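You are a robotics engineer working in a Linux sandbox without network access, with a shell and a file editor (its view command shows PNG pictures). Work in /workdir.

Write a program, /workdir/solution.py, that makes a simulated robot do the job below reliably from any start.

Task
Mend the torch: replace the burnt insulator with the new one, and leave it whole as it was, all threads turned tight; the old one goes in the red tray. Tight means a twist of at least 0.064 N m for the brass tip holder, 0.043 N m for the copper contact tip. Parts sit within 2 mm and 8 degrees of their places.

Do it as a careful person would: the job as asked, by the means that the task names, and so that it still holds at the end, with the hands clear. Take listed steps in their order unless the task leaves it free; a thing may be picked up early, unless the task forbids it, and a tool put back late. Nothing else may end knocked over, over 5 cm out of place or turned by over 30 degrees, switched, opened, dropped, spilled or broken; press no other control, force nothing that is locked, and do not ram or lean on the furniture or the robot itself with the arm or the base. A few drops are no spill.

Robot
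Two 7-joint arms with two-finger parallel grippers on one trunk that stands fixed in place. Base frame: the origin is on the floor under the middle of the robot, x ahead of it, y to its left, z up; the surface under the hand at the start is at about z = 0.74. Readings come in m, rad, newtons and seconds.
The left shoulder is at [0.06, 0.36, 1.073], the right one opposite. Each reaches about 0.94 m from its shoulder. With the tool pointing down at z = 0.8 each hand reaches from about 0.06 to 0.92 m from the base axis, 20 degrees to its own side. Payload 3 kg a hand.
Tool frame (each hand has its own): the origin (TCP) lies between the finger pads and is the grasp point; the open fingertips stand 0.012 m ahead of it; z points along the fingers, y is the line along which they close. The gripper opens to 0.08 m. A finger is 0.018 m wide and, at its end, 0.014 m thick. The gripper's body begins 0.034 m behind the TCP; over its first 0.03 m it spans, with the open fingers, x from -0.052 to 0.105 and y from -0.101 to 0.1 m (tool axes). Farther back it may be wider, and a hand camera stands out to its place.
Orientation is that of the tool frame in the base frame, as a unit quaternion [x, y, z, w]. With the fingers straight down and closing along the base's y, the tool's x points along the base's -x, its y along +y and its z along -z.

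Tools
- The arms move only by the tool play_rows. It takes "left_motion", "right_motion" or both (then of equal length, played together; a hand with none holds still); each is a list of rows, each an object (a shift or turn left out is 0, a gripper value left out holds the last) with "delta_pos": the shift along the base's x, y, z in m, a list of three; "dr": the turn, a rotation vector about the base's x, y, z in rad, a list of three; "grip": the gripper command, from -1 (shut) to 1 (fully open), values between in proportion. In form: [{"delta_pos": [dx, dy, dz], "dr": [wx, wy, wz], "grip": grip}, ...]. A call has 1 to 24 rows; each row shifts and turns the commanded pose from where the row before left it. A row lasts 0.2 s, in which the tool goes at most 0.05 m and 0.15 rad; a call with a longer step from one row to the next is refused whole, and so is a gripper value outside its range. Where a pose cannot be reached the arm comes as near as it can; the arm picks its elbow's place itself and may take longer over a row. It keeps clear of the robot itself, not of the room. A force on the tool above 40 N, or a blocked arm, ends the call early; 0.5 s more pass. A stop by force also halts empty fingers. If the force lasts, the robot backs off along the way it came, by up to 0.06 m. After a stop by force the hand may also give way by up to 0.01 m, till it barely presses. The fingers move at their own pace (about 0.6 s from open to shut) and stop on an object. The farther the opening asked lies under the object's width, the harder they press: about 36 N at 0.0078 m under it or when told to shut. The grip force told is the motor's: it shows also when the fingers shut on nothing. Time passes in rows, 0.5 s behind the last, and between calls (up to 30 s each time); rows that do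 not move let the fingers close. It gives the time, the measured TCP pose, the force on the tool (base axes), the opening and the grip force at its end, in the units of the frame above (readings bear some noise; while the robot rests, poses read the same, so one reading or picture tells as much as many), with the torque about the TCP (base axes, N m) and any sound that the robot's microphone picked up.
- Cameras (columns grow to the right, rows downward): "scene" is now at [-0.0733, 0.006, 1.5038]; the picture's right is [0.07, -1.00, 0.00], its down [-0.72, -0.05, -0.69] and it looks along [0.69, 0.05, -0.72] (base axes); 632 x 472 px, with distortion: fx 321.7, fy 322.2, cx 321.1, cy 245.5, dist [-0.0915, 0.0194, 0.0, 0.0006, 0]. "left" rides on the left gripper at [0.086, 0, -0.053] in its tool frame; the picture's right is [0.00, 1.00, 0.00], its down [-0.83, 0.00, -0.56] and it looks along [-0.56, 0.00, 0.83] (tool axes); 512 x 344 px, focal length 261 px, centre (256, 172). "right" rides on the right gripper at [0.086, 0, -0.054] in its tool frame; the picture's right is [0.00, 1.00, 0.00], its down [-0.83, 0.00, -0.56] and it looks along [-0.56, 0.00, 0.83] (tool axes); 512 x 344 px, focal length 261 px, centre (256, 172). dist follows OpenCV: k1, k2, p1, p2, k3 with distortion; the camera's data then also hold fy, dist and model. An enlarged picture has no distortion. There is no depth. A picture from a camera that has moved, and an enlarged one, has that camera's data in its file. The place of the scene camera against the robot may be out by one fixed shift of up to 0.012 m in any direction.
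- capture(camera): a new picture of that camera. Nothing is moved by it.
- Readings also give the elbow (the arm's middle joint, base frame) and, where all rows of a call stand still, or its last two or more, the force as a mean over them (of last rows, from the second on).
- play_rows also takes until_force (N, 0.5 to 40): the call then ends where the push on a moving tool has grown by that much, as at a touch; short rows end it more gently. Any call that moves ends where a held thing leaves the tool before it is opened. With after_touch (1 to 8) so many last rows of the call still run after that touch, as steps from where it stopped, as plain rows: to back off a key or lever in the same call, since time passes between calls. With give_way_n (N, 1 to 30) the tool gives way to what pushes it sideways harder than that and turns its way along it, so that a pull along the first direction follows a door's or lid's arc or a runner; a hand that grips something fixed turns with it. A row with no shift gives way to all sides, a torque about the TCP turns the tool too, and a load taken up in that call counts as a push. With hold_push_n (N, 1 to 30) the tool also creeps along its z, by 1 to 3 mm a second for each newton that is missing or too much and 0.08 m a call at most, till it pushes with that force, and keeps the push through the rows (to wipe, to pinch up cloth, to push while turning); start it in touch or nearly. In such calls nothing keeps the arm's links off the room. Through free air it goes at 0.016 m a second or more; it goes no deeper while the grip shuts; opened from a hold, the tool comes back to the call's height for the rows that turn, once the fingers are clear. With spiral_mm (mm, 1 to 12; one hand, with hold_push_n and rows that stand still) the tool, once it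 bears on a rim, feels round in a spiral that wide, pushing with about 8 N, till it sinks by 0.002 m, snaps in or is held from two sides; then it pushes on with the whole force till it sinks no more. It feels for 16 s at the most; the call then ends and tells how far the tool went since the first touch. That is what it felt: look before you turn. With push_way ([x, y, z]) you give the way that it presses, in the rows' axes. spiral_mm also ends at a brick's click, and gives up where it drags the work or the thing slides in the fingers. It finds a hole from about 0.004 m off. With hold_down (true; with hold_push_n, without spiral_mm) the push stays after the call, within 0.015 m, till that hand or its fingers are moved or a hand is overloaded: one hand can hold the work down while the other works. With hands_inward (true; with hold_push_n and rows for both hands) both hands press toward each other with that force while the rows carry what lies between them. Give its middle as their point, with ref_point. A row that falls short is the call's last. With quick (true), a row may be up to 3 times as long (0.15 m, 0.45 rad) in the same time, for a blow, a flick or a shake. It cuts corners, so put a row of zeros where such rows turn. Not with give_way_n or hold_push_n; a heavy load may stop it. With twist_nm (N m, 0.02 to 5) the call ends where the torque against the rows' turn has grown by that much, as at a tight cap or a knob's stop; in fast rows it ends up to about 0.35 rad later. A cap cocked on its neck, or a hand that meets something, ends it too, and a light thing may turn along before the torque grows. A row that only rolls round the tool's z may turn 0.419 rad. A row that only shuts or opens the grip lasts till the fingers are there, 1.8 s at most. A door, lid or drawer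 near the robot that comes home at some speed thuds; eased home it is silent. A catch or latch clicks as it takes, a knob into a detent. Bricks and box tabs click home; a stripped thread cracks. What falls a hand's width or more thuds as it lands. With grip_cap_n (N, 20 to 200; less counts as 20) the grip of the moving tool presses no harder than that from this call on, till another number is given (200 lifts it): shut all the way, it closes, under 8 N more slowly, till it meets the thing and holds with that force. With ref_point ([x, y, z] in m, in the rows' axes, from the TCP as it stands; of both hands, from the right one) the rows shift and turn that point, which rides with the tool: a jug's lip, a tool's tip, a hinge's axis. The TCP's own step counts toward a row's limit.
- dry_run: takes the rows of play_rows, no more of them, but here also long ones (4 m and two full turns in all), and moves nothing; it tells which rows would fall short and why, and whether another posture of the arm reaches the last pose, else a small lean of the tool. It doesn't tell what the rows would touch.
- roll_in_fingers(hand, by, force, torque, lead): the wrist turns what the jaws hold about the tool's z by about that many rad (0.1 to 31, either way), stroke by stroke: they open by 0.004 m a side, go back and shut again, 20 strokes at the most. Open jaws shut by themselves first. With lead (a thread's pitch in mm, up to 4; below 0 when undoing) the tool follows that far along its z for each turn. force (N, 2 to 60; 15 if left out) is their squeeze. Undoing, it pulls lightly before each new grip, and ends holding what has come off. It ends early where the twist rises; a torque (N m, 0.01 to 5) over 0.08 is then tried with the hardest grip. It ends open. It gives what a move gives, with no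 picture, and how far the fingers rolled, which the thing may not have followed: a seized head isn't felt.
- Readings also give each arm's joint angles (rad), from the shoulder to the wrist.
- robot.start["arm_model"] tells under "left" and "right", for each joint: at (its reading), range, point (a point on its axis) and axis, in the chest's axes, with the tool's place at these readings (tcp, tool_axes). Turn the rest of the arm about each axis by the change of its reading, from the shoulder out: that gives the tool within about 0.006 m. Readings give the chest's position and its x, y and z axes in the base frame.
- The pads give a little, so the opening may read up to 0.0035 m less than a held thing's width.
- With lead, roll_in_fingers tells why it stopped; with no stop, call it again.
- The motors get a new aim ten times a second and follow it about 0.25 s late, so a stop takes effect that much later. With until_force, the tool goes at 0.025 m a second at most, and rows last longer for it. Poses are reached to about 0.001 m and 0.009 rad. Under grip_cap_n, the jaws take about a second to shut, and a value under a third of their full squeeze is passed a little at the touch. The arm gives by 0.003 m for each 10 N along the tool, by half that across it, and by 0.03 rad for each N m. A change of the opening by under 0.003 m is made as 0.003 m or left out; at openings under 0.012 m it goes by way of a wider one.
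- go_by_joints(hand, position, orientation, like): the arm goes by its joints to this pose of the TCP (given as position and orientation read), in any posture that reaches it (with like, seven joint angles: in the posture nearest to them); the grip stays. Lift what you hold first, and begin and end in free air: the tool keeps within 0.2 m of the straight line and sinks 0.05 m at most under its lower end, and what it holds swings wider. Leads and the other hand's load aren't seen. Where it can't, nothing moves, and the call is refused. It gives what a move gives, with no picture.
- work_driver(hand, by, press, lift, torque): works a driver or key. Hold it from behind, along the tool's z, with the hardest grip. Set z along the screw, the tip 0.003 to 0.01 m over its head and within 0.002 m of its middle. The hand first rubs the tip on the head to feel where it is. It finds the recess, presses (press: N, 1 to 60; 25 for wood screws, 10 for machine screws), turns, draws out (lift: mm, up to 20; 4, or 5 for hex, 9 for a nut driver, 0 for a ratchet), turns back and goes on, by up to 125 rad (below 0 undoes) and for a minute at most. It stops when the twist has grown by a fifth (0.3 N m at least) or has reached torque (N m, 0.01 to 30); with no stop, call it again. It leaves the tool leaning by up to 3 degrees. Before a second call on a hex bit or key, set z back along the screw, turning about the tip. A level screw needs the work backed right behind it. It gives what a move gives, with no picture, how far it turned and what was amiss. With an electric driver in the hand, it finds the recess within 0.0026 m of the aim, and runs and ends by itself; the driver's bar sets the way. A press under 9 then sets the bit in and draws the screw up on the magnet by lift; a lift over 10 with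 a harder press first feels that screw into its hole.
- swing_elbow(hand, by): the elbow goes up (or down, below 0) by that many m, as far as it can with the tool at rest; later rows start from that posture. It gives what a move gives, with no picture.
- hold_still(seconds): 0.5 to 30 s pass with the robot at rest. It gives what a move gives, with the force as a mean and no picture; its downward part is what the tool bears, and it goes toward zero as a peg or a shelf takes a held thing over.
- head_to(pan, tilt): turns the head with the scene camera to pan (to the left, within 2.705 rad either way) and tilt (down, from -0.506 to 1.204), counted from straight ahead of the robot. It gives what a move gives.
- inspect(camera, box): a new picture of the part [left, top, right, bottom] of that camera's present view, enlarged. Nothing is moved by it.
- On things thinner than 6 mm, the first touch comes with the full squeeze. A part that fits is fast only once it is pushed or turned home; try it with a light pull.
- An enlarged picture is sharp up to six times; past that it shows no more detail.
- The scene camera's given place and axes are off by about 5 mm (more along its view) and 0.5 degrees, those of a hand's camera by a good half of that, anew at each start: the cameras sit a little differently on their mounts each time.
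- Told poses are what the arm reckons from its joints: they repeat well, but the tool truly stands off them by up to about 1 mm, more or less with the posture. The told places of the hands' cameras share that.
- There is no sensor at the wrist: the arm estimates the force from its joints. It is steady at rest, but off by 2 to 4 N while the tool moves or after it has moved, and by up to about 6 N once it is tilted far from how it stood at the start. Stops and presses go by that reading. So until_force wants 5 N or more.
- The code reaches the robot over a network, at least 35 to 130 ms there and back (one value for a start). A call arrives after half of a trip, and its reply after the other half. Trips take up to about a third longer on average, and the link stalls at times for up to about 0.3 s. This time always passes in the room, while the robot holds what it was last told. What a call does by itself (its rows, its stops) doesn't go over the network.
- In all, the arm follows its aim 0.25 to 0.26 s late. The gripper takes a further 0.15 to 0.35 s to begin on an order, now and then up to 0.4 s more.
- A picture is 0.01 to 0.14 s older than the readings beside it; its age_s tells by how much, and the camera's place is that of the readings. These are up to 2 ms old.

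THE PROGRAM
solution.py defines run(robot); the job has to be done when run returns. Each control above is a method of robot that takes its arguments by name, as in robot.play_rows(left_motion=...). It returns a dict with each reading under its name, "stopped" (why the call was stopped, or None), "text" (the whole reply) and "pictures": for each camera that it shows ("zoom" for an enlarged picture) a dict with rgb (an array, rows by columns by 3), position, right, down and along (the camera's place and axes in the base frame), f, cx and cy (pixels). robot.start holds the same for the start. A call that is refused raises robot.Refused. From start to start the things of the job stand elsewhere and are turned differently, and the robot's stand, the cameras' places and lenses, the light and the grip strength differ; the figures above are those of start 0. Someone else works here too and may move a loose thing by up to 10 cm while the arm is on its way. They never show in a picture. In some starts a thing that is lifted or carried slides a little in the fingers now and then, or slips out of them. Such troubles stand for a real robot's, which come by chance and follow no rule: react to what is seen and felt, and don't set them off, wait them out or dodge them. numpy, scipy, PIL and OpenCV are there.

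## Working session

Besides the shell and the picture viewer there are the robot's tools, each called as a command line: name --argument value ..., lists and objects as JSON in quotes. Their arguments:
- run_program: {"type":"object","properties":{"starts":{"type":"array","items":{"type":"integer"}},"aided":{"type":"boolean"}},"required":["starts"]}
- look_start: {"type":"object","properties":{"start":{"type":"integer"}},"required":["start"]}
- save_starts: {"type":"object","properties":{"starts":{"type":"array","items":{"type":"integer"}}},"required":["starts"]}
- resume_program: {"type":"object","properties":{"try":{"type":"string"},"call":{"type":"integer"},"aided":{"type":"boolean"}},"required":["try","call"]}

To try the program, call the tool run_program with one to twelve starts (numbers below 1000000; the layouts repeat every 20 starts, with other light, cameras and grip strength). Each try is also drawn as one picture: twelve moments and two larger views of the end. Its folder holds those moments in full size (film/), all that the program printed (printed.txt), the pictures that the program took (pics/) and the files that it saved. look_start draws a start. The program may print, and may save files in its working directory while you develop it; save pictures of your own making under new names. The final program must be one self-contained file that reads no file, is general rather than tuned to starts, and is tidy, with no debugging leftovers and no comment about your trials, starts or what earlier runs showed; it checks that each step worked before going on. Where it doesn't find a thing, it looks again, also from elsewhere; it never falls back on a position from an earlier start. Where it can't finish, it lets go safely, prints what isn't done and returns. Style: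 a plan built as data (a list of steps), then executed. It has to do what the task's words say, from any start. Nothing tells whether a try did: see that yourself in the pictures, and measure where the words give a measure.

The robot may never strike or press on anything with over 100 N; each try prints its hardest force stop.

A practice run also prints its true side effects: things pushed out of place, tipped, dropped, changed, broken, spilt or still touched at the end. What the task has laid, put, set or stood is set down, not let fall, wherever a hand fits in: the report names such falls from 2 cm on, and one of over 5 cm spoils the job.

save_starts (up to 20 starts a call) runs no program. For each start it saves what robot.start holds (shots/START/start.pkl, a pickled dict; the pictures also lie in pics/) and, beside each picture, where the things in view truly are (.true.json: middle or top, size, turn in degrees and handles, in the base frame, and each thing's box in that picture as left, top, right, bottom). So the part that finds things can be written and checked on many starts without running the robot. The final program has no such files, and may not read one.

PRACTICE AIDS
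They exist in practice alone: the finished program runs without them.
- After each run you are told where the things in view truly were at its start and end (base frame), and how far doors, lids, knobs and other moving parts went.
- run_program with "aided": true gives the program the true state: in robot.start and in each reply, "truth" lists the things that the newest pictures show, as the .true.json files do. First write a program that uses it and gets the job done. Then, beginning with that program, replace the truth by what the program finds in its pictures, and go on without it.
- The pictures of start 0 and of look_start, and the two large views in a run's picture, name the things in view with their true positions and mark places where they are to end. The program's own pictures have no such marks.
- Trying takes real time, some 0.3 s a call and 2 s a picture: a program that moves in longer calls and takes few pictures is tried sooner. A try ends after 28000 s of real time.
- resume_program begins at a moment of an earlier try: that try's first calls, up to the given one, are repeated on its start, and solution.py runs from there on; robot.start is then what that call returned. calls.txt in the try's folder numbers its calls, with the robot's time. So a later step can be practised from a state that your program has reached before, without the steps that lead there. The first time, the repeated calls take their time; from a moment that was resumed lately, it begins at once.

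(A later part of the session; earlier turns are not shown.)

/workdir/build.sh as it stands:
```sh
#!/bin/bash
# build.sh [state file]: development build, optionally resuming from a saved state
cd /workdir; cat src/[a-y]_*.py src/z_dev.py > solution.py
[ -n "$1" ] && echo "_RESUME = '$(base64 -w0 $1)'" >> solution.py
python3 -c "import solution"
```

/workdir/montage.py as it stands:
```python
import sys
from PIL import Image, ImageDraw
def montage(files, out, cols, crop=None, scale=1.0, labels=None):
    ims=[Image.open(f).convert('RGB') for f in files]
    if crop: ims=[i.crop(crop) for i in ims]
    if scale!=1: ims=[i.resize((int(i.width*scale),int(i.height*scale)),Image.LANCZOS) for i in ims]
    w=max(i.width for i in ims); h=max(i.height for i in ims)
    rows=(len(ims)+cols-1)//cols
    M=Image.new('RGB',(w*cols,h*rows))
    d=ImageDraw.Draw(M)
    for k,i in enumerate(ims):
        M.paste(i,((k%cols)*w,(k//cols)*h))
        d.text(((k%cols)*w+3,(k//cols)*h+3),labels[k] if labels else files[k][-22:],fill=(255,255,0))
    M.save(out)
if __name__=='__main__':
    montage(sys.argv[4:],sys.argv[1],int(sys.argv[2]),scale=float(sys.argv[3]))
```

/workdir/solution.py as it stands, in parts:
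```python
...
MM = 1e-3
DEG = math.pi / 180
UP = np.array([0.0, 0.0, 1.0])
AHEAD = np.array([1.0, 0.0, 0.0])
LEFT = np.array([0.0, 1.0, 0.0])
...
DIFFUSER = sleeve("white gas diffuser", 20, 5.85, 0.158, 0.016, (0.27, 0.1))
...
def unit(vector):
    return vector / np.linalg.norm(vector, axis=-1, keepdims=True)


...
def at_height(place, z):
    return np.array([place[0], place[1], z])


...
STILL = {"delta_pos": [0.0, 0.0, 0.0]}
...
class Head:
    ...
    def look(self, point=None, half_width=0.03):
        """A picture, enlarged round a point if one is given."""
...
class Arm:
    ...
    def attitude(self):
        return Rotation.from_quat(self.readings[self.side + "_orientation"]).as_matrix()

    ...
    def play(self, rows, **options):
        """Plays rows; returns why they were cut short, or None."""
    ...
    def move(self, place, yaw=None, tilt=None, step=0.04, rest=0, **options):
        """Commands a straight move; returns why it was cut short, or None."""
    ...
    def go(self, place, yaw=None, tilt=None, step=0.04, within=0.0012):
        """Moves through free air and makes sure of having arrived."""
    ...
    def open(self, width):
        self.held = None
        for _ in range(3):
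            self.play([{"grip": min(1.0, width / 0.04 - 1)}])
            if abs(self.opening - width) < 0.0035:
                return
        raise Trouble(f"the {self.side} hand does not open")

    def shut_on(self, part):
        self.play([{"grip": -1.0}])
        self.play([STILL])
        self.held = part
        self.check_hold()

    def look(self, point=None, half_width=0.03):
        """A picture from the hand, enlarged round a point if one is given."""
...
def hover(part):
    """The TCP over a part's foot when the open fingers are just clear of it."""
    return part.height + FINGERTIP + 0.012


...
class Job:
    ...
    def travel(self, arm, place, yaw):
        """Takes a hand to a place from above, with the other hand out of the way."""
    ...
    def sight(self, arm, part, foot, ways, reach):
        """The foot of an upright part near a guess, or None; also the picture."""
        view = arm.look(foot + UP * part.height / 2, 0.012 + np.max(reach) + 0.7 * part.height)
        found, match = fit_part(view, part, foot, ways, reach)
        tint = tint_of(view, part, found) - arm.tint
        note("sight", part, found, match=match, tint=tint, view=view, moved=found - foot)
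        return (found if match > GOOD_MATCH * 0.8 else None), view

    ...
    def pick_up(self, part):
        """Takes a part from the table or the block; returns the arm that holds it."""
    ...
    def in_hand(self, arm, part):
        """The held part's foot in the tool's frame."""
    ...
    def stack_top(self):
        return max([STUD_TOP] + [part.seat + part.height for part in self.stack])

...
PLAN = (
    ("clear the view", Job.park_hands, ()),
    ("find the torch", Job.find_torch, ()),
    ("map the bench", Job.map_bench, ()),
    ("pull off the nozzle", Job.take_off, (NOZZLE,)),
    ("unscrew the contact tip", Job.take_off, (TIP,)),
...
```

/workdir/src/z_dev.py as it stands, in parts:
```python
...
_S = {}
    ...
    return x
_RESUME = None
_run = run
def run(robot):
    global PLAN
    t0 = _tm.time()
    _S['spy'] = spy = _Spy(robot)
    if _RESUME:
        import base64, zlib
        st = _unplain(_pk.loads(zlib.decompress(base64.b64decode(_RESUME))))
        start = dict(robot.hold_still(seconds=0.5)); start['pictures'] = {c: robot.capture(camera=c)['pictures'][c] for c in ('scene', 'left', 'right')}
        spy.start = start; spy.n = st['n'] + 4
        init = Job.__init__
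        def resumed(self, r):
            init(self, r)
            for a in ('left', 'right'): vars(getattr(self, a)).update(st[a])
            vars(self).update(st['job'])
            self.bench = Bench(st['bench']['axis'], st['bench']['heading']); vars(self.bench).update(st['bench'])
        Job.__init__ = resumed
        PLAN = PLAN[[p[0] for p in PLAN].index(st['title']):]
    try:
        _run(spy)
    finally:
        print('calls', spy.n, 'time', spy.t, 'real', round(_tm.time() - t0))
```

run_program --starts '[1,2,3,4,5,6]' --aided true

```text
start 1: the program ran to its end; ended at 74 s after 54 calls; force stops 0; side effects: none; picture: runs/019_start1/film.png
truly, at the start (base frame, m): new insulator middle [0.671, 0.208, 0.746], turned 147.0 degrees; copper contact tip middle [0.6, 0.12, 0.927], turned -90.0 degrees; silver nozzle middle [0.6, 0.12, 0.897], turned -90.0 degrees; mig scrap top [0.555, 0.051, 0.744], turned -154.0 degrees
truly, at the end (base frame, m): new insulator middle [0.671, 0.208, 0.746], turned 147.0 degrees; copper contact tip middle [0.6, 0.12, 0.927], turned -90.0 degrees; silver nozzle middle [0.6, 0.12, 0.897], turned -90.0 degrees; mig scrap top [0.555, 0.051, 0.744], turned -154.0 degrees; red tray middle [0.555, 0.051, 0.752], turned -154.0 degrees; torch leaflet middle [0.942, 0.123, 0.873], turned -98.0 degrees; grooved yellow roller middle [0.643, 0.43, 0.746], turned -90.0 degrees; grooved yellow roller middle [0.575, 0.43, 0.746], turned -90.0 degrees; grooved blue roller middle [0.643, 0.5, 0.746], turned -90.0 degrees; plain black roller middle [0.575, 0.5, 0.746], turned -90.0 degrees
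Stopped: the right arm cannot reach [0.61 0.12 0.97]. Not done: find the torch; map the bench; pull off the nozzle; unscrew the contact tip; lift off the diffuser; unscrew the tip holder; lift off the spacer; put the burnt insulator in the tray; fit the new insulator; fit the spacer; screw the tip holder tight; fit the diffuser; screw the contact tip tight; push the nozzle on; take the hands away
calls 54 time 74.4 real 43

start 2: the program ran to its end; ended at 277 s after 193 calls; force stops 0; side effects: mig tip is still touched; picture: runs/019_start2/film.png
truly, at the start (base frame, m): new insulator middle [0.554, -0.243, 0.746], turned 84.0 degrees; copper contact tip middle [0.55, -0.08, 0.927], turned -90.0 degrees; silver nozzle middle [0.55, -0.08, 0.897], turned -90.0 degrees; mig scrap top [0.471, -0.06, 0.744], turned 44.0 degrees; grooved yellow roller middle [0.593, 0.23, 0.746], turned -90.0 degrees; grooved yellow roller middle [0.525, 0.23, 0.746], turned -90.0 degrees; red axle cap middle [0.661, 0.3, 0.746], turned -90.0 degrees; grooved blue roller middle [0.593, 0.3, 0.746], turned -90.0 degrees; plain black roller middle [0.525, 0.3, 0.746], turned -90.0 degrees; red axle cap middle [0.661, 0.37, 0.746], turned -90.0 degrees; plain black roller middle [0.593, 0.37, 0.746], turned -90.0 degrees
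truly, at the end (base frame, m): new insulator middle [0.554, -0.243, 0.746], turned 84.0 degrees; blue spacer ring middle [0.55, -0.08, 0.884], turned -90.0 degrees; white gas diffuser middle [0.55, -0.08, 0.908], turned -90.0 degrees; brass tip holder middle [0.55, -0.08, 0.903], turned -90.0 degrees; copper contact tip middle [0.581, 0.095, 0.767], turned 120.0 degrees; silver nozzle middle [0.429, 0.249, 0.787], turned -90.0 degrees; burnt insulator middle [0.55, -0.08, 0.874], turned -90.0 degrees; mig scrap top [0.471, -0.06, 0.744], turned 44.0 degrees; grooved yellow roller middle [0.593, 0.23, 0.746], turned -90.0 degrees; grooved yellow roller middle [0.525, 0.23, 0.746], turned -90.0 degrees; red tray middle [0.471, -0.06, 0.752], turned 44.0 degrees; grooved blue roller middle [0.593, 0.3, 0.746], turned -90.0 degrees; plain black roller middle [0.525, 0.3, 0.746], turned -90.0 degrees; red axle cap middle [0.661, 0.3, 0.746], turned -90.0 degrees; plain black roller middle [0.593, 0.37, 0.746], turned -90.0 degrees; grooved blue roller middle [0.525, 0.37, 0.746], turned -90.0 degrees
Stopped: the left arm cannot reach [0.58 0.1  0.78]. Not done: unscrew the contact tip; lift off the diffuser; unscrew the tip holder; lift off the spacer; put the burnt insulator in the tray; fit the new insulator; fit the spacer; screw the tip holder tight; fit the diffuser; screw the contact tip tight; push the nozzle on; take the hands away
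calls 193 time 276.9 real 176

start 3: the program ran to its end; ended at 965 s after 774 calls; force stops 0; side effects: none; picture: runs/019_start3/film.png
truly, at the start (base frame, m): new insulator middle [0.56, 0.188, 0.746], turned 93.0 degrees; copper contact tip middle [0.55, 0.07, 0.927], turned -90.0 degrees; silver nozzle middle [0.55, 0.07, 0.897], turned -90.0 degrees; mig scrap top [0.568, -0.104, 0.744], turned 74.0 degrees; red tray middle [0.568, -0.104, 0.752], turned 74.0 degrees; grooved yellow roller middle [0.525, 0.38, 0.746], turned -90.0 degrees; grooved yellow roller middle [0.593, 0.38, 0.746], turned -90.0 degrees
truly, at the end (base frame, m): new insulator middle [0.55, 0.07, 0.874], turned 92.0 degrees; copper contact tip middle [0.55, 0.07, 0.927], turned -120.0 degrees; silver nozzle middle [0.55, 0.07, 0.897], turned -91.0 degrees; burnt insulator middle [0.577, -0.108, 0.75], turned -44.0 degrees; mig scrap top [0.568, -0.104, 0.744], turned 74.0 degrees; plain black roller middle [0.525, 0.45, 0.746], turned -90.0 degrees; grooved blue roller middle [0.525, 0.52, 0.746], turned -90.0 degrees; grooved yellow roller middle [0.525, 0.38, 0.746], turned -90.0 degrees
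The torch is mended.
calls 774 time 965.1 real 598

start 4: the program ran to its end; ended at 325 s after 238 calls; force stops 0; side effects: mig tip is still touched; picture: runs/019_start4/film.png
truly, at the start (base frame, m): new insulator middle [0.534, 0.049, 0.746], turned 3.0 degrees; copper contact tip middle [0.55, 0.12, 0.927], turned -90.0 degrees; silver nozzle middle [0.55, 0.12, 0.897], turned -90.0 degrees; mig scrap top [0.57, -0.048, 0.744], turned -63.0 degrees
truly, at the end (base frame, m): new insulator middle [0.534, 0.049, 0.746], turned 3.0 degrees; white gas diffuser middle [0.55, 0.12, 0.908], turned -90.0 degrees; brass tip holder middle [0.55, 0.12, 0.903], turned -90.0 degrees; copper contact tip middle [0.58, 0.295, 0.771], turned 120.0 degrees; silver nozzle middle [0.429, 0.449, 0.787], turned -90.0 degrees; burnt insulator middle [0.55, 0.12, 0.874], turned -90.0 degrees; mig scrap top [0.57, -0.048, 0.744], turned -63.0 degrees; grooved yellow roller middle [0.593, 0.43, 0.746], turned -90.0 degrees; grooved yellow roller middle [0.525, 0.43, 0.746], turned -90.0 degrees; grooved blue roller middle [0.593, 0.5, 0.746], turned -90.0 degrees; plain black roller middle [0.525, 0.5, 0.746], turned -90.0 degrees; red axle cap middle [0.661, 0.5, 0.746], turned -90.0 degrees; plain black roller middle [0.593, 0.57, 0.746], turned -90.0 degrees; grooved blue roller middle [0.525, 0.57, 0.746], turned -90.0 degrees; red axle cap middle [0.661, 0.57, 0.746], turned -90.0 degrees; red tray middle [0.57, -0.048, 0.752], turned -63.0 degrees
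Stopped: the copper contact tip does not go in. Not done: unscrew the contact tip; lift off the diffuser; unscrew the tip holder; lift off the spacer; put the burnt insulator in the tray; fit the new insulator; fit the spacer; screw the tip holder tight; fit the diffuser; screw the contact tip tight; push the nozzle on; take the hands away
calls 238 time 325.1 real 216

start 5: the program ran to its end; ended at 577 s after 421 calls; force stops 0; side effects: none; picture: runs/019_start5/film.png
truly, at the start (base frame, m): new insulator middle [0.662, -0.024, 0.746], turned 152.0 degrees; copper contact tip middle [0.55, 0.12, 0.927], turned -90.0 degrees; silver nozzle middle [0.55, 0.12, 0.897], turned -90.0 degrees; mig scrap top [0.538, -0.028, 0.744], turned -73.0 degrees; grooved yellow roller middle [0.525, 0.43, 0.746], turned -90.0 degrees; grooved yellow roller middle [0.593, 0.43, 0.746], turned -90.0 degrees; plain black roller middle [0.525, 0.5, 0.746], turned -90.0 degrees; grooved blue roller middle [0.593, 0.5, 0.746], turned -90.0 degrees
truly, at the end (base frame, m): new insulator middle [0.55, 0.12, 0.874], turned 151.0 degrees; white gas diffuser middle [0.439, 0.22, 0.75], turned -89.0 degrees; silver nozzle middle [0.429, 0.45, 0.787], turned -90.0 degrees; burnt insulator middle [0.533, -0.033, 0.75], turned -89.0 degrees; mig scrap top [0.538, -0.028, 0.744], turned -73.0 degrees; grooved yellow roller middle [0.525, 0.43, 0.746], turned -90.0 degrees; grooved yellow roller middle [0.593, 0.43, 0.746], turned -90.0 degrees; plain black roller middle [0.525, 0.5, 0.746], turned -90.0 degrees; grooved blue roller middle [0.593, 0.5, 0.746], turned -90.0 degrees; red tray middle [0.538, -0.028, 0.752], turned -73.0 degrees; grooved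 blue roller middle [0.525, 0.57, 0.746], turned -90.0 degrees; plain black roller middle [0.593, 0.57, 0.746], turned -90.0 degrees; red axle cap middle [0.661, 0.57, 0.746], turned -90.0 degrees
Stopped: the brass tip holder is no longer where it stood. Not done: screw the tip holder tight; fit the diffuser; screw the contact tip tight; push the nozzle on; take the hands away
calls 421 time 576.6 real 351

start 6: the program ran to its end; ended at 756 s after 592 calls; force stops 0; side effects: mig diffuser is still touched; picture: runs/019_start6/film.png
truly, at the start (base frame, m): new insulator middle [0.621, 0.109, 0.746], turned -72.0 degrees; copper contact tip middle [0.55, 0.02, 0.927], turned -90.0 degrees; silver nozzle middle [0.55, 0.02, 0.897], turned -90.0 degrees; mig scrap top [0.532, -0.096, 0.744], turned -99.0 degrees; grooved yellow roller middle [0.593, 0.33, 0.746], turned -90.0 degrees; grooved yellow roller middle [0.525, 0.33, 0.746], turned -90.0 degrees; grooved blue roller middle [0.593, 0.4, 0.746], turned -90.0 degrees; plain black roller middle [0.525, 0.4, 0.746], turned -90.0 degrees; red axle cap middle [0.661, 0.4, 0.746], turned -90.0 degrees; red tray middle [0.532, -0.096, 0.752], turned -99.0 degrees
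truly, at the end (base frame, m): new insulator middle [0.55, 0.021, 0.874], turned -71.0 degrees; white gas diffuser middle [0.553, 0.02, 0.933], turned -83.0 degrees; brass tip holder middle [0.55, 0.02, 0.903], turned -75.0 degrees; copper contact tip middle [0.573, 0.196, 0.761], turned -120.0 degrees; silver nozzle middle [0.428, 0.351, 0.787], turned -90.0 degrees; burnt insulator middle [0.536, -0.097, 0.75], turned -30.0 degrees; mig scrap top [0.531, -0.095, 0.744], turned -99.0 degrees; red tray middle [0.531, -0.095, 0.752], turned -99.0 degrees; torch leaflet middle [0.864, -0.057, 0.873], turned -87.0 degrees; grooved yellow roller middle [0.525, 0.33, 0.746], turned -90.0 degrees; grooved yellow roller middle [0.593, 0.33, 0.746], turned -90.0 degrees; plain black roller middle [0.525, 0.4, 0.746], turned -90.0 degrees; grooved blue roller middle [0.593, 0.4, 0.746], turned -90.0 degrees; red axle cap middle [0.661, 0.4, 0.746], turned -90.0 degrees; long plain rib middle [0.602, -0.49, 0.77], turned -90.0 degrees
Stopped: the white gas diffuser does not go in. Not done: fit the diffuser; screw the contact tip tight; push the nozzle on; take the hands away
calls 592 time 756.0 real 465
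```

```bash
cd /workdir && for s in 2 4; do echo "--- $s"; grep -v pull runs/019_start$s/log.txt | tail -n +8 | tail -14 | cut -c1-150; done; echo --- 5; tail -4 runs/019_start5/log.txt; grep "holder" runs/019_start5/log.txt | tail -4 | head -2;  echo --- 6; tail -13 runs/019_start6/log.txt; grep -h "in hand" runs/019_start[356]/log.txt; grep -h "STOP" runs/019_start*/log.txt
```

```text
--- 2
[94] sight nozzle @[428.9 250.1 740.7] err=[-0.1 1.1 0.7] tilt=0 yaw=-90.0 match=0.5 tint=[0.15 0.04] moved=[-0.49 0.17 0. ]
== [94] t=140.5 unscrew the contact tip
[99] sight tip @[550.1 -79.1 913.4] err=[0.1 0.9 1.4] tilt=0 yaw=-90.0 match=0.39 tint=[ 0.98 -0.48] moved=[ 0. 0. -1.72]
[106] sight tip @[550.6 -79.4 913.4] err=[0.6 0.6 1.4] tilt=0 yaw=-90.0 match=0.38 tint=[ 0.95 -0.6 ] moved=[ 0.42 -0.31 0. ]
[182] hole @[573. 95.9 752.7] match=0.77
[186] hole @[572.8 96. 752.7] match=0.67
[188] in hand tip @[564.1 96.2 758.7] err=[-7.9 1.2 5.7] tilt=0 yaw=120.0 match=0.34 moved=[ 8.15 0.5 -0. ]
--- 4
[95] sight nozzle @[429.2 449.9 740.8] err=[0.2 0.9 0.8] tilt=0 yaw=-90.0 match=0.5 tint=[0.15 0.06] moved=[-0.56 0.41 0. ]
== [95] t=138.3 unscrew the contact tip
[100] sight tip @[550.3 120.5 912.8] err=[0.3 0.5 0.8] tilt=0 yaw=-90.0 match=0.34 tint=[ 0.84 -0.46] moved=[ 0. 0. -2.33]
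[105] sight tip @[549.9 120.7 912.8] err=[-0.1 0.7 0.8] tilt=0 yaw=-90.0 match=0.39 tint=[ 1.05 -0.6 ] moved=[-0.37 0.16 0. ]
[177] hole @[572.9 295.7 752.8] match=0.75
[181] hole @[573.1 295.7 752.8] match=0.68
[183] in hand tip @[568.9 295.8 758.7] err=[-4.1 -0.2 2.7] tilt=0 yaw=120.0 match=0.24 moved=[ 4.49 0.16 -0. ]
[190] insert tip @[573.1 295.7 746.8] short=8.54 force=[0.8 0.7 1.5]
[198] insert tip @[573.1 295.7 746.8] short=8.34 force=[ 2.6 -0.3 1.6]
[206] insert tip @[573.1 295.7 746.8] short=8.24 force=[ 1.3 -0.6 1. ]
[214] insert tip @[573.1 295.7 746.8] short=8.34 force=[ 1.1 -0.2 0.8]
[221] insert tip @[573.1 295.7 746.8] short=8.14 force=[ 0.6 -0.7 0.6]
[229] insert tip @[573.1 295.7 746.8] short=8.04 force=[0.8 0.2 0.9]
[237] insert tip @[573.1 295.7 746.8] short=7.84 force=[ 1.2 -0.7 1.9]
--- 5
[412] insert ring @[550.6 119.9 880.8] short=0.19 force=[ 1.3 -0.8 -0.6]
[416] sight ring @[550.6 119.9 881.6] err=[-0.4 -0.1 1.6] tilt=0 yaw=-135.0 match=0.51 tint=[-0.69 1. ] moved=[ 0. 0. -1.22]
== [416] t=570.0 screw the tip holder tight
[421] sight holder @[492.9 251.4 740.8] match=0.01 tint=[-0.02 -0.07] moved=[11.99 -4.17 0. ]
[293] pull holder @[550.1 119.9 911.3] rise=3.2 force=[-1.4 -0.5 -0.4]
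[305] sight holder @[480.9 255.6 740.8] err=[ 0.9 -0.4 0.8] tilt=0 yaw=-120.0 match=0.57 tint=[ 0.46 -0.91] moved=[ 0.9 -0.18 0. ]
--- 6
[519] sight holder @[550.2 19.8 889.2] err=[ 0.2 -0.2 1.2] tilt=0 yaw=-75.0 match=0.57 tint=[ 0.76 -0.89] moved=[ 0. 0. -1.91]
== [519] t=673.7 fit the diffuser
[526] sight diffus @[440.2 119.5 741.1] err=[ 0.2 -0.5 1.1] tilt=0 yaw=-84.0 match=0.64 tint=[0.24 0.13] moved=[0.13 0.15 0. ]
[528] sight diffus @[440. 119.3 741.1] err=[-0. -0.7 1.1] tilt=0 yaw=-84.0 match=0.61 tint=[0.25 0.13] moved=[-0.22 -0.21 0. ]
[534] sight diffus @[439.2 119.1 741.1] err=[-0.8 -0.9 1.1] tilt=0 yaw=-84.0 match=0.51 tint=[0.25 0.14] moved=[-0.72 -0.16 0. ]
[542] in hand diffus @[549.3 19.8 925.1] err=[-0.7 -0.2 1.1] tilt=0 yaw=-84.0 match=0.35 moved=[ 0.65 -0.23 -0. ]
[549] insert diffus @[550.2 19.8 899.1] short=20.29 force=[0.8 1.6 0.2]
[556] insert diffus @[550.2 19.8 899.1] short=12.29 force=[ 0.1 -0.3 0.2]
[563] insert diffus @[550.2 19.8 899.1] short=20.19 force=[-0.5 0.4 -0.3]
[569] insert diffus @[550.2 19.8 899.1] short=20.29 force=[ 0. 0.2 -1.2]
[577] insert diffus @[550.2 19.8 899.1] short=20.09 force=[0.3 0.3 0.1]
[583] insert diffus @[550.2 19.8 899.1] short=20.19 force=[-0.8 0.1 -0.7]
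[591] insert diffus @[550.2 19.8 899.1] short=20.39 force=[-0.3 1. -0.1]
[174] in hand tip @[569.2 245.8 758.5] err=[-3.8 -0.2 2.5] tilt=0 yaw=-120.0 match=0.28 moved=[3.58 0.07 0. ]
[398] in hand insula @[550. 70.3 901. ] err=[0. 0.3 0. ] tilt=0 yaw=92.0 match=0.49 moved=[-0.19 0.41 0. ]
[429] in hand ring @[550.3 70.9 900.1] err=[0.3 0.9 0.1] tilt=1 yaw=-91.0 match=0.54 moved=[0.09 0.35 0. ]
[460] in hand holder @[549.8 69.6 901.6] err=[-0.2 -0.4 0.6] tilt=0 yaw=-76.0 match=0.63 moved=[ 0.6 -0.04 0. ]
[551] in hand diffus @[550.2 70.6 924.5] err=[-0.8 0.6 0.5] tilt=0 yaw=-91.0 match=0.35 moved=[0.09 0.03 0. ]
[585] in hand tip @[549.9 70.5 924.8] err=[-0.1 0.5 0.8] tilt=1 yaw=-120.0 match=0.42 moved=[0.19 0.22 0. ]
[755] in hand nozzle @[550.1 71.3 948.7] err=[ 1.1 0.3 -0.3] tilt=0 yaw=-90.0 match=0.44 moved=[-0.6 0.4 -0. ]
[179] in hand tip @[571.4 293.9 758.4] err=[-1.6 -0.1 1.4] tilt=0 yaw=-120.0 match=0.3 moved=[ 1.08 -0.58 0. ]
[375] in hand insula @[550.2 119.1 900.5] err=[0.2 0.1 1.5] tilt=0 yaw=152.0 match=0.52 moved=[ 0.31 -0.3 0. ]
[405] in hand ring @[550.4 120.7 900.5] err=[0.4 0.7 1.5] tilt=0 yaw=-135.0 match=0.44 moved=[1.05 0.24 0. ]
[172] in hand tip @[570.7 194.1 759.1] err=[-2.3 -0.9 3.1] tilt=0 yaw=-120.0 match=0.28 moved=[ 2.16 -0.64 0. ]
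[388] in hand insula @[550.5 19.1 901. ] err=[-0.5 -1.9 -0. ] tilt=0 yaw=-72.0 match=0.54 moved=[-0.63 0.11 0. ]
[418] in hand ring @[550.2 19.5 900.8] err=[-0.8 -0.5 1.8] tilt=0 yaw=-91.0 match=0.5 moved=[-0.01 -0.37 0. ]
[455] in hand holder @[551.2 20.1 902.1] err=[ 0.2 -0.9 1.1] tilt=0 yaw=-74.0 match=0.62 moved=[-0.37 -0.65 0. ]
[542] in hand diffus @[549.3 19.8 925.1] err=[-0.7 -0.2 1.1] tilt=0 yaw=-84.0 match=0.35 moved=[ 0.65 -0.23 -0. ]
```

```bash
cd /workdir && for s in 2 4 6; do echo "--- $s"; grep "pull tip" runs/019_start$s/log.txt | head -7 | cut -c1-150; done; grep -h "insert\|push\|ride\|spins" runs/019_start[356]/log.txt | grep -v diffus | cut -c1-120;  grep "insert diffus" runs/019_start3/log.txt; ls runs/019_start2/pics | tail -3; python3 montage.py pics/m.png 3 0.8 $(ls runs/019_start2/pics/*zoom.png | tail -1) $(ls runs/019_start4/pics/*zoom.png | tail -1) $(ls runs/019_start6/pics/*zoom.png | tail -4)
```

```text
--- 2
[111] pull tip @[549.9 -79.7 933.6] rise=0.0 force=[ 1.7 -1.7 -8.6]
[122] pull tip @[550.7 -79.3 934.7] rise=0.0 force=[ 0.9 -1.6 -8.4]
[132] pull tip @[550.4 -79.4 936. ] rise=0.1 force=[ 0. -0.3 -9.7]
[143] pull tip @[550.1 -79.5 937.4] rise=0.0 force=[ 0.4 0.4 -7.7]
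[154] pull tip @[550.5 -79.3 938.7] rise=0.1 force=[ 1.4 -0.1 -6.8]
[165] pull tip @[550.1 -79.5 940.1] rise=0.0 force=[ 1.7 -3.4 -11.8]
[176] pull tip @[550. -79.1 945.7] rise=3.9 force=[ 2.7 -0.2 -0.8]
--- 4
[110] pull tip @[550. 120.2 933.5] rise=0.1 force=[ 3.1 -0.5 -7.3]
[121] pull tip @[549.7 119.9 934.4] rise=0.0 force=[ 2.6 -3.3 -6.6]
[130] pull tip @[549.8 120.1 935.4] rise=0.1 force=[ 3.1 -3.9 -4.8]
[141] pull tip @[550. 120.1 936.1] rise=0.0 force=[ 1.4 -0.5 -9.3]
[150] pull tip @[549.8 119.8 937.3] rise=0.1 force=[ 0.3 -3.5 -6.7]
[161] pull tip @[550.1 120.1 938.7] rise=0.1 force=[ 0.4 -1. -7. ]
[172] pull tip @[550.3 120.4 943.3] rise=3.5 force=[1.2 0.7 0.9]
--- 6
[109] pull tip @[549.5 20. 934.4] rise=0.1 force=[-2.5 -2.5 -6.4]
[120] pull tip @[549.1 19.6 935.4] rise=0.1 force=[-3.1 -1.3 -8.2]
[131] pull tip @[549.5 19.8 936.7] rise=0.1 force=[-3.4 -2.2 -5.9]
[140] pull tip @[549.4 19.8 937.6] rise=0.1 force=[-2.4 -1.9 -8. ]
[150] pull tip @[549.7 20.1 938.7] rise=0.0 force=[ 0.7 -1.2 -10.1]
[161] pull tip @[549.3 20.1 942.5] rise=2.8 force=[-0.8 1.1 -1.8]
[181] insert tip @[572.7 245.6 746.3] short=7.78 force=[ 2.9 -0.6 0.8]
[187] insert tip @[572.7 245.6 746.3] short=7.98 force=[ 2.3 -0.2 -0.2]
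[195] insert tip @[572.7 245.6 746.3] short=7.78 force=[ 1.7 0.6 -0.2]
[201] insert tip @[572.7 245.6 746.3] short=7.68 force=[ 1. -0.3 -0.9]
[207] insert tip @[572.7 245.6 746.3] short=7.78 force=[ 0.9 -0.9 1.5]
[217] insert tip @[572.7 245.6 746.3] short=1.68 force=[2.8 1.1 1.8]
[404] insert insula @[550. 70.5 868.3] short=0.08 force=[ 0.5 -2.5 1.1]
[434] insert ring @[550. 70.5 880.3] short=-0.12 force=[ 1.3 -1.5 1.2]
[466] insert holder @[550. 70.5 893.3] short=0.88 force=[2.3 0.8 0.9]
[508] spins holder @[550. 70.5 889.5] spins=[44. 16.]
[518] spins holder @[550. 70.5 888.8] spins=[44. 15.]
[527] spins holder @[550. 70.5 888.4] spins=[46. 48.]
[590] insert tip @[550. 70.5 916.7] short=0.28 force=[ 1.1 -2.1 0.9]
[731] ride tip @[550.7 70. 934.7] opening=0.9 yaw=-15.0
== [735] t=903.7 push the nozzle on
[764] insert nozzle @[550. 70.5 850.3] short=10.78 force=[ 0. -0.5 -0.1]
[765] push nozzle @[550.9 69.6 849.9] force=[ 0.9 3.7 17.6]
[186] insert tip @[573.2 294.6 746.8] short=7.19 force=[ 0.1 -2.5 -0.4]
[196] insert tip @[573.2 294.6 746.8] short=0.89 force=[-1.1 0.1 -0.6]
[382] insert insula @[550.6 119.9 868.8] short=0.19 force=[-0.4 -0.9 0.2]
[412] insert ring @[550.6 119.9 880.8] short=0.19 force=[ 1.3 -0.8 -0.6]
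[178] insert tip @[572.9 194.9 747.1] short=7.59 force=[-1.1 -1. -0.6]
[186] insert tip @[572.9 194.9 747.1] short=6.89 force=[-1.8 0.6 1.3]
[194] insert tip @[572.9 194.9 747.1] short=7.59 force=[-0.3 0.2 -0.5]
[200] insert tip @[572.9 194.9 747.1] short=7.59 force=[ 0.6 -0.9 -0.1]
[208] insert tip @[572.9 194.9 747.1] short=7.39 force=[ 1. -0.3 -0.5]
[214] insert tip @[572.9 194.9 747.1] short=1.39 force=[-0.5 0.2 0.3]
[393] insert insula @[550.2 19.8 869.1] short=-0.91 force=[-1.5 0.8 4.8]
[427] insert ring @[550.2 19.8 881.1] short=0.49 force=[-1.2 -0.3 -0.4]
[460] insert holder @[550.2 19.8 894.1] short=0.39 force=[ 0.5 0.5 -0.5]
[505] spins holder @[550.2 19.8 889.4] spins=[16. 46.]
[516] spins holder @[550.2 19.8 889.2] spins=[44. 47.]
[556] insert diffus @[550. 70.5 898.3] short=20.18 force=[ 0.8 -0.2 1.4]
[562] insert diffus @[550. 70.5 898.3] short=0.18 force=[1.1 0.3 0.4]
219_zoom.png
221_zoom.json
221_zoom.png
```

View /workdir/pics/m.png

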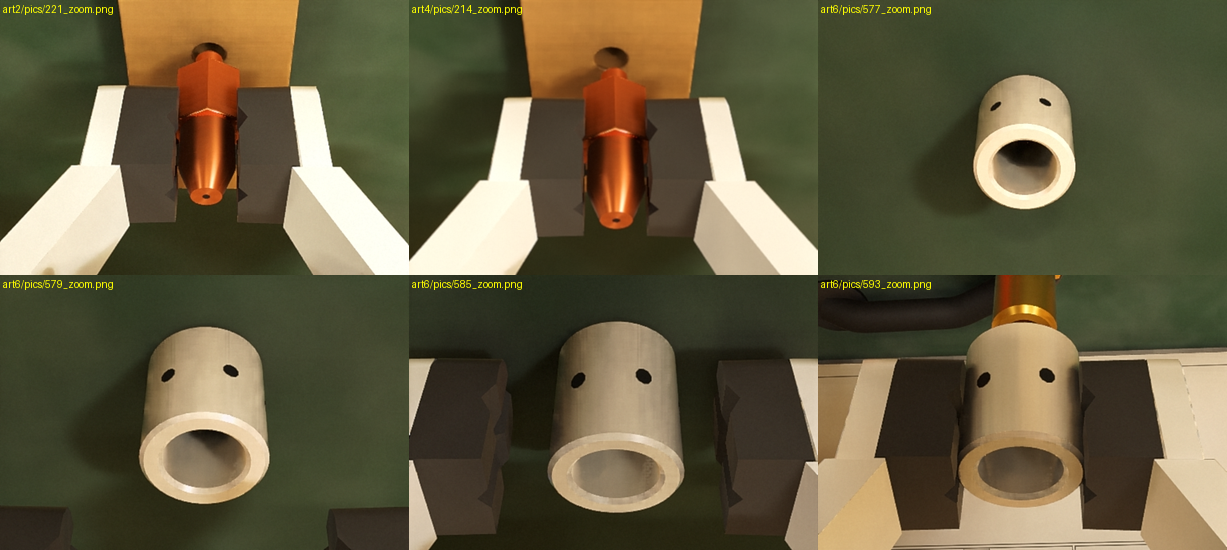

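```bash
cd /workdir && python3 - <<'EOF'
p='src/z_dev.py'; s=open(p).read()
s=s.replace("        PLAN = PLAN[[p[0] for p in PLAN].index(st['title']):]\n","        PLAN = PLAN[[p[0] for p in PLAN].index(st['title']):]\n        if _EXP: PLAN = (('experiment', _EXP, ()),)\n")
s=s.replace("_RESUME = None\n","_RESUME = None\n_EXP = None\ndef _extra(arm):\n    return [x[:260] for x in arm.readings['text'].split('\\n') if not x.startswith(('time_s', 'left_', 'right_', 'chest', 'head pan')) and 'joints allow' not in x]\ndef _true(job, *names):\n    job.left.look(); return [(t['name'][:10], t['centre'], t['yaw'], t['tilt']) for n, t in _S['spy'].truth.items() if any(k in n for k in names) and 'centre' in t]\n")
open(p,'w').write(s)
EOF
./build.sh runs/019_start6/state_0519.pkl; cat >> solution.py <<'EOF'
def _EXP(job):
    part=DIFFUSER
    arm=job.pick_up(part)
    entry=arm.axis[2]+job.stack_top()
    job.travel(arm, at_height(arm.axis, entry+part.grip+0.01), arm.yaw)
    for off in ((0,0),(1.5,0),(-1.5,0),(0,2.5),(-3.5,0)):
        arm.go(at_height(arm.axis+np.r_[off,0]*MM, entry+part.grip+0.002))
        t0=arm.readings['time_s']
        st=arm.play([STILL]*4, hold_push_n=10, spiral_mm=4)
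        print(off,'dt',round(arm.readings['time_s']-t0,1),np.round((arm.position-arm.axis-UP*(part.seat+part.grip))*1e3,1),arm.force,st,_extra(arm))
        arm.aim,arm.aim_axes=arm.position,arm.attitude
        arm.move(at_height(arm.aim,entry+part.grip+0.006),step=0.004)
        print('   ',np.round(job.in_hand(arm,part)*1e3,1))
EOF
```

```text
(no output)
```

resume_program --try "runs/019_start6" --call 519 --aided true

```text
start 6: the program ran to its end; ended at 794 s after 49 calls; force stops 0; side effects: mig diffuser is still touched; picture: runs/020_start6/film.png
truly, at the start (base frame, m): new insulator middle [0.621, 0.109, 0.746], turned -72.0 degrees; copper contact tip middle [0.55, 0.02, 0.927], turned -90.0 degrees; silver nozzle middle [0.55, 0.02, 0.897], turned -90.0 degrees; mig scrap top [0.532, -0.096, 0.744], turned -99.0 degrees; grooved yellow roller middle [0.593, 0.33, 0.746], turned -90.0 degrees; grooved yellow roller middle [0.525, 0.33, 0.746], turned -90.0 degrees; grooved blue roller middle [0.593, 0.4, 0.746], turned -90.0 degrees; plain black roller middle [0.525, 0.4, 0.746], turned -90.0 degrees; red axle cap middle [0.661, 0.4, 0.746], turned -90.0 degrees; red tray middle [0.532, -0.096, 0.752], turned -99.0 degrees
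truly, at the end (base frame, m): new insulator middle [0.55, 0.021, 0.874], turned -71.0 degrees; blue spacer ring middle [0.551, 0.02, 0.884], turned -91.0 degrees; white gas diffuser middle [0.549, 0.02, 0.935], turned -74.0 degrees; brass tip holder middle [0.55, 0.02, 0.903], turned -75.0 degrees; copper contact tip middle [0.573, 0.196, 0.761], turned -120.0 degrees; silver nozzle middle [0.428, 0.351, 0.787], turned -90.0 degrees; burnt insulator middle [0.536, -0.097, 0.75], turned -30.0 degrees; mig scrap top [0.531, -0.095, 0.744], turned -99.0 degrees; red tray middle [0.531, -0.095, 0.752], turned -99.0 degrees; torch leaflet middle [0.864, -0.057, 0.873], turned -87.0 degrees; grooved yellow roller middle [0.525, 0.33, 0.746], turned -90.0 degrees; grooved yellow roller middle [0.593, 0.33, 0.746], turned -90.0 degrees; plain black roller middle [0.525, 0.4, 0.746], turned -90.0 degrees; grooved blue roller middle [0.593, 0.4, 0.746], turned -90.0 degrees; red axle cap middle [0.661, 0.4, 0.746], turned -90.0 degrees; long plain rib middle [0.602, -0.49, 0.77], turned -90.0 degrees
(0, 0) dt 17.2 [-0.2  1.5 18.8] [ 5.1 -4.8  5.6] None ['the left tool went since the first touch: [-0.0008, 0.0008, -0.0018]']
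    [ 0.5 -0.4 16. ]
(1.5, 0) dt 17.1 [ 3.6  1.2 19.9] [-3.5  1.2  7.5] None ['the left tool went since the first touch: [0.0013, 0.0009, -0.0004]']
    [-0.7 -0.4 16. ]
(-1.5, 0) dt 17.7 [-0.7  0.5 -0.5] [1.3 0.  0.6] stopped in row 4 (left hand): it sank and bears again, or is held from two sides; the commanded pose is now the measured one ['the left tool went since the first touch: [0.0008, 0.0006, -0.0208]', 'stopped in row 4 (left hand): it sank and bears again, or is held from two sides; the commanded pose is now the measured one']
    [-0.9 -0.2 16. ]
(0, 2.5) dt 17.3 [ 1.4  2.8 19.4] [-2.2  0.5  8. ] None ['the left tool went since the first touch: [0.0012, 0.0008, 0.0]']
    [-1.3 -0.7 16. ]
(-3.5, 0) dt 6.4 [-0.9 -0.1 11.1] [ 0.3 -0.9  0.1] stopped in row 4 (left hand): it sank and bears again, or is held from two sides; the commanded pose is now the measured one ['the left tool went since the first touch: [0.0031, -0.0001, -0.0081]', 'stopped in row 4 (left hand): it sank and bears again, or is held from two sides; the commanded pose is now the measured one']
    [-2.  -0.4 16. ]
The torch is mended.
calls 568 time 794.0 real 114
```

```bash
cd /workdir && ./build.sh runs/019_start6/state_0519.pkl; cat >> solution.py <<'EOF'
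def crossing(sights):
    A=np.zeros((3,3)); b=np.zeros(3)
    for eye,p in sights:
        d=unit(p-eye); n=unit(np.cross(d,UP)); m=np.cross(n,d)
        W=np.outer(n,n)+0.02*np.outer(m,m); A+=W; b+=W@p
    return np.linalg.solve(A,b)
def line_up(arm,target,offset,z,verbose=False):
    aim=at_height(target-arm.attitude@offset,z); errs=[]
    for k in range(6):
        arm.move(aim+UP*0.005); arm.move(aim,step=0.0025,rest=1)
        off=at_height(arm.position+arm.attitude@offset-target,0); errs.append(np.round(off[:2]*1e3,1).tolist())
        if np.linalg.norm(off)<0.00016: break
        aim=aim-off
    if verbose: print('  line',errs)
    return off
def _EXP(job):
    part=DIFFUSER; arm=job.left; foot=job.bench.standing[part]
    arm.open(0.032); S=[]
    for yaw in (-180,-90,0):
        job.travel(arm, foot+UP*hover(part), yaw*DEG) if not S else arm.go(foot+UP*hover(part), yaw*DEG)
        f,v=job.sight(arm,part,foot,(AHEAD,LEFT),0.004); S.append((v.eye,f)); print(yaw,np.round(f*1e3,2))
    print('cross',np.round(crossing(S[1:])*1e3,2),np.round(crossing(S[:2])*1e3,2),np.round(crossing(S)*1e3,2))
    foot=at_height(crossing(S[1:]),foot[2])
    arm.go(foot+UP*part.grip,within=0.0005); arm.shut_on(part)
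    off0=arm.attitude.T@(foot-arm.position); print('offset at grip',np.round(off0*1e3,2))
    entry=arm.axis[2]+job.stack_top()
    job.travel(arm, at_height(arm.axis, entry+part.grip+0.008), arm.yaw)
    o=job.in_hand(arm,part); print('in hand',np.round(o*1e3,2)); offset=np.array([off0[0],o[1],off0[2]])
    for off in ((0,0),(.4,0),(-.4,0),(0,.4),(0,-.4),(.8,0),(-.8,0),(0,.8),(0,-.8),(1.2,0),(-1.2,0),(0,0)):
        e=line_up(arm,arm.axis+np.r_[off,0]*MM,offset,entry+part.grip+0.001,off in((0,0),(.4,0),(0,-.4)))
        arm.move(arm.aim-UP*0.004,step=0.001,rest=1)
        p=(arm.position+arm.attitude@offset-arm.axis-UP*job.stack_top())*1e3
        print(off,'foot',np.round(p,1),arm.force)
        arm.move(arm.aim+UP*0.006)
    print('in hand',np.round(job.in_hand(arm,part)*1e3,2))
EOF
```

```text
(no output)
```

resume_program --try "runs/019_start6" --call 519

```text
start 6: the program ran to its end; ended at 836 s after 165 calls; force stops 0; side effects: mig diffuser is still touched; picture: runs/021_start6/film.png
truly, at the start (base frame, m): new insulator middle [0.621, 0.109, 0.746], turned -72.0 degrees; copper contact tip middle [0.55, 0.02, 0.927], turned -90.0 degrees; silver nozzle middle [0.55, 0.02, 0.897], turned -90.0 degrees; mig scrap top [0.532, -0.096, 0.744], turned -99.0 degrees; grooved yellow roller middle [0.593, 0.33, 0.746], turned -90.0 degrees; grooved yellow roller middle [0.525, 0.33, 0.746], turned -90.0 degrees; grooved blue roller middle [0.593, 0.4, 0.746], turned -90.0 degrees; plain black roller middle [0.525, 0.4, 0.746], turned -90.0 degrees; red axle cap middle [0.661, 0.4, 0.746], turned -90.0 degrees; red tray middle [0.532, -0.096, 0.752], turned -99.0 degrees
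truly, at the end (base frame, m): new insulator middle [0.55, 0.021, 0.874], turned -71.0 degrees; blue spacer ring middle [0.551, 0.02, 0.884], turned -91.0 degrees; white gas diffuser middle [0.55, 0.02, 0.931], turned -83.0 degrees; brass tip holder middle [0.55, 0.02, 0.903], turned -75.0 degrees; copper contact tip middle [0.573, 0.196, 0.761], turned -120.0 degrees; silver nozzle middle [0.428, 0.351, 0.787], turned -90.0 degrees; burnt insulator middle [0.536, -0.097, 0.75], turned -30.0 degrees; mig scrap top [0.531, -0.095, 0.744], turned -99.0 degrees; red tray middle [0.531, -0.095, 0.752], turned -99.0 degrees; torch leaflet middle [0.864, -0.057, 0.873], turned -87.0 degrees; grooved yellow roller middle [0.525, 0.33, 0.746], turned -90.0 degrees; grooved yellow roller middle [0.593, 0.33, 0.746], turned -90.0 degrees; plain black roller middle [0.525, 0.4, 0.746], turned -90.0 degrees; grooved blue roller middle [0.593, 0.4, 0.746], turned -90.0 degrees; red axle cap middle [0.661, 0.4, 0.746], turned -90.0 degrees; long plain rib middle [0.602, -0.49, 0.77], turned -90.0 degrees
-180 [441.31 119.26 741.11]
-90 [440.46 119.59 741.11]
0 [440.03 118.97 741.11]
cross [440.45 118.96 740.49] [440.46 119.28 740.42] [440.46 119.12 740.43]
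offset at grip [ 0.35  0.36 16.19]
in hand [ 1.15 -0.23 16.  ]
  line [[-0.1, 0.1], [-0.0, 0.1]]
(0, 0) foot [-0.1  0.1 -3.1] [-0.2  0.3 -0.7]
  line [[-0.4, 0.2], [0.6, 0.1], [-0.5, 0.1], [0.2, -0.5], [0.2, 0.0], [0.2, 0.0]]
(0.4, 0) foot [0.3 0.  0.4] [-0.4 -0.2  5.9]
(-0.4, 0) foot [-0.3  0.  -2.7] [ 0.3  1.7 -0.2]
(0, 0.4) foot [-0.2  0.1 -2.6] [-0.6  0.1 -0.7]
  line [[0.2, 0.3], [-0.2, 0.4], [-0.1, -0.1]]
(0, -0.4) foot [-0.  -0.7  0.7] [-2.2  2.   6.2]
(0.8, 0) foot [ 0.8 -0.3  0.4] [-2.   1.1  7.6]
(-0.8, 0) foot [-1.  -0.6  0.7] [-0.7 -0.2  6.6]
(0, 0.8) foot [-0.1  0.3 -3.5] [ 0.6 -0.2 -0.8]
(0, -0.8) foot [ 0.1 -0.8  0.5] [-2.   1.7  5.1]
(1.2, 0) foot [ 1.2 -0.2  0.4] [-0.8  2.   6.1]
(-1.2, 0) foot [-1.6 -0.2  0.5] [-1.8  1.2  6.7]
  line [[0.1, 1.3], [-0.0, 0.6], [-0.0, -0.4], [-0.1, 0.2], [-0.1, 0.1], [-0.1, 0.2]]
(0, 0) foot [-0.  0. -3.] [ 0.5 -1.   0.1]
in hand [ 1.94 -0.69 16.  ]
The torch is mended.
calls 684 time 836.3 real 117
```

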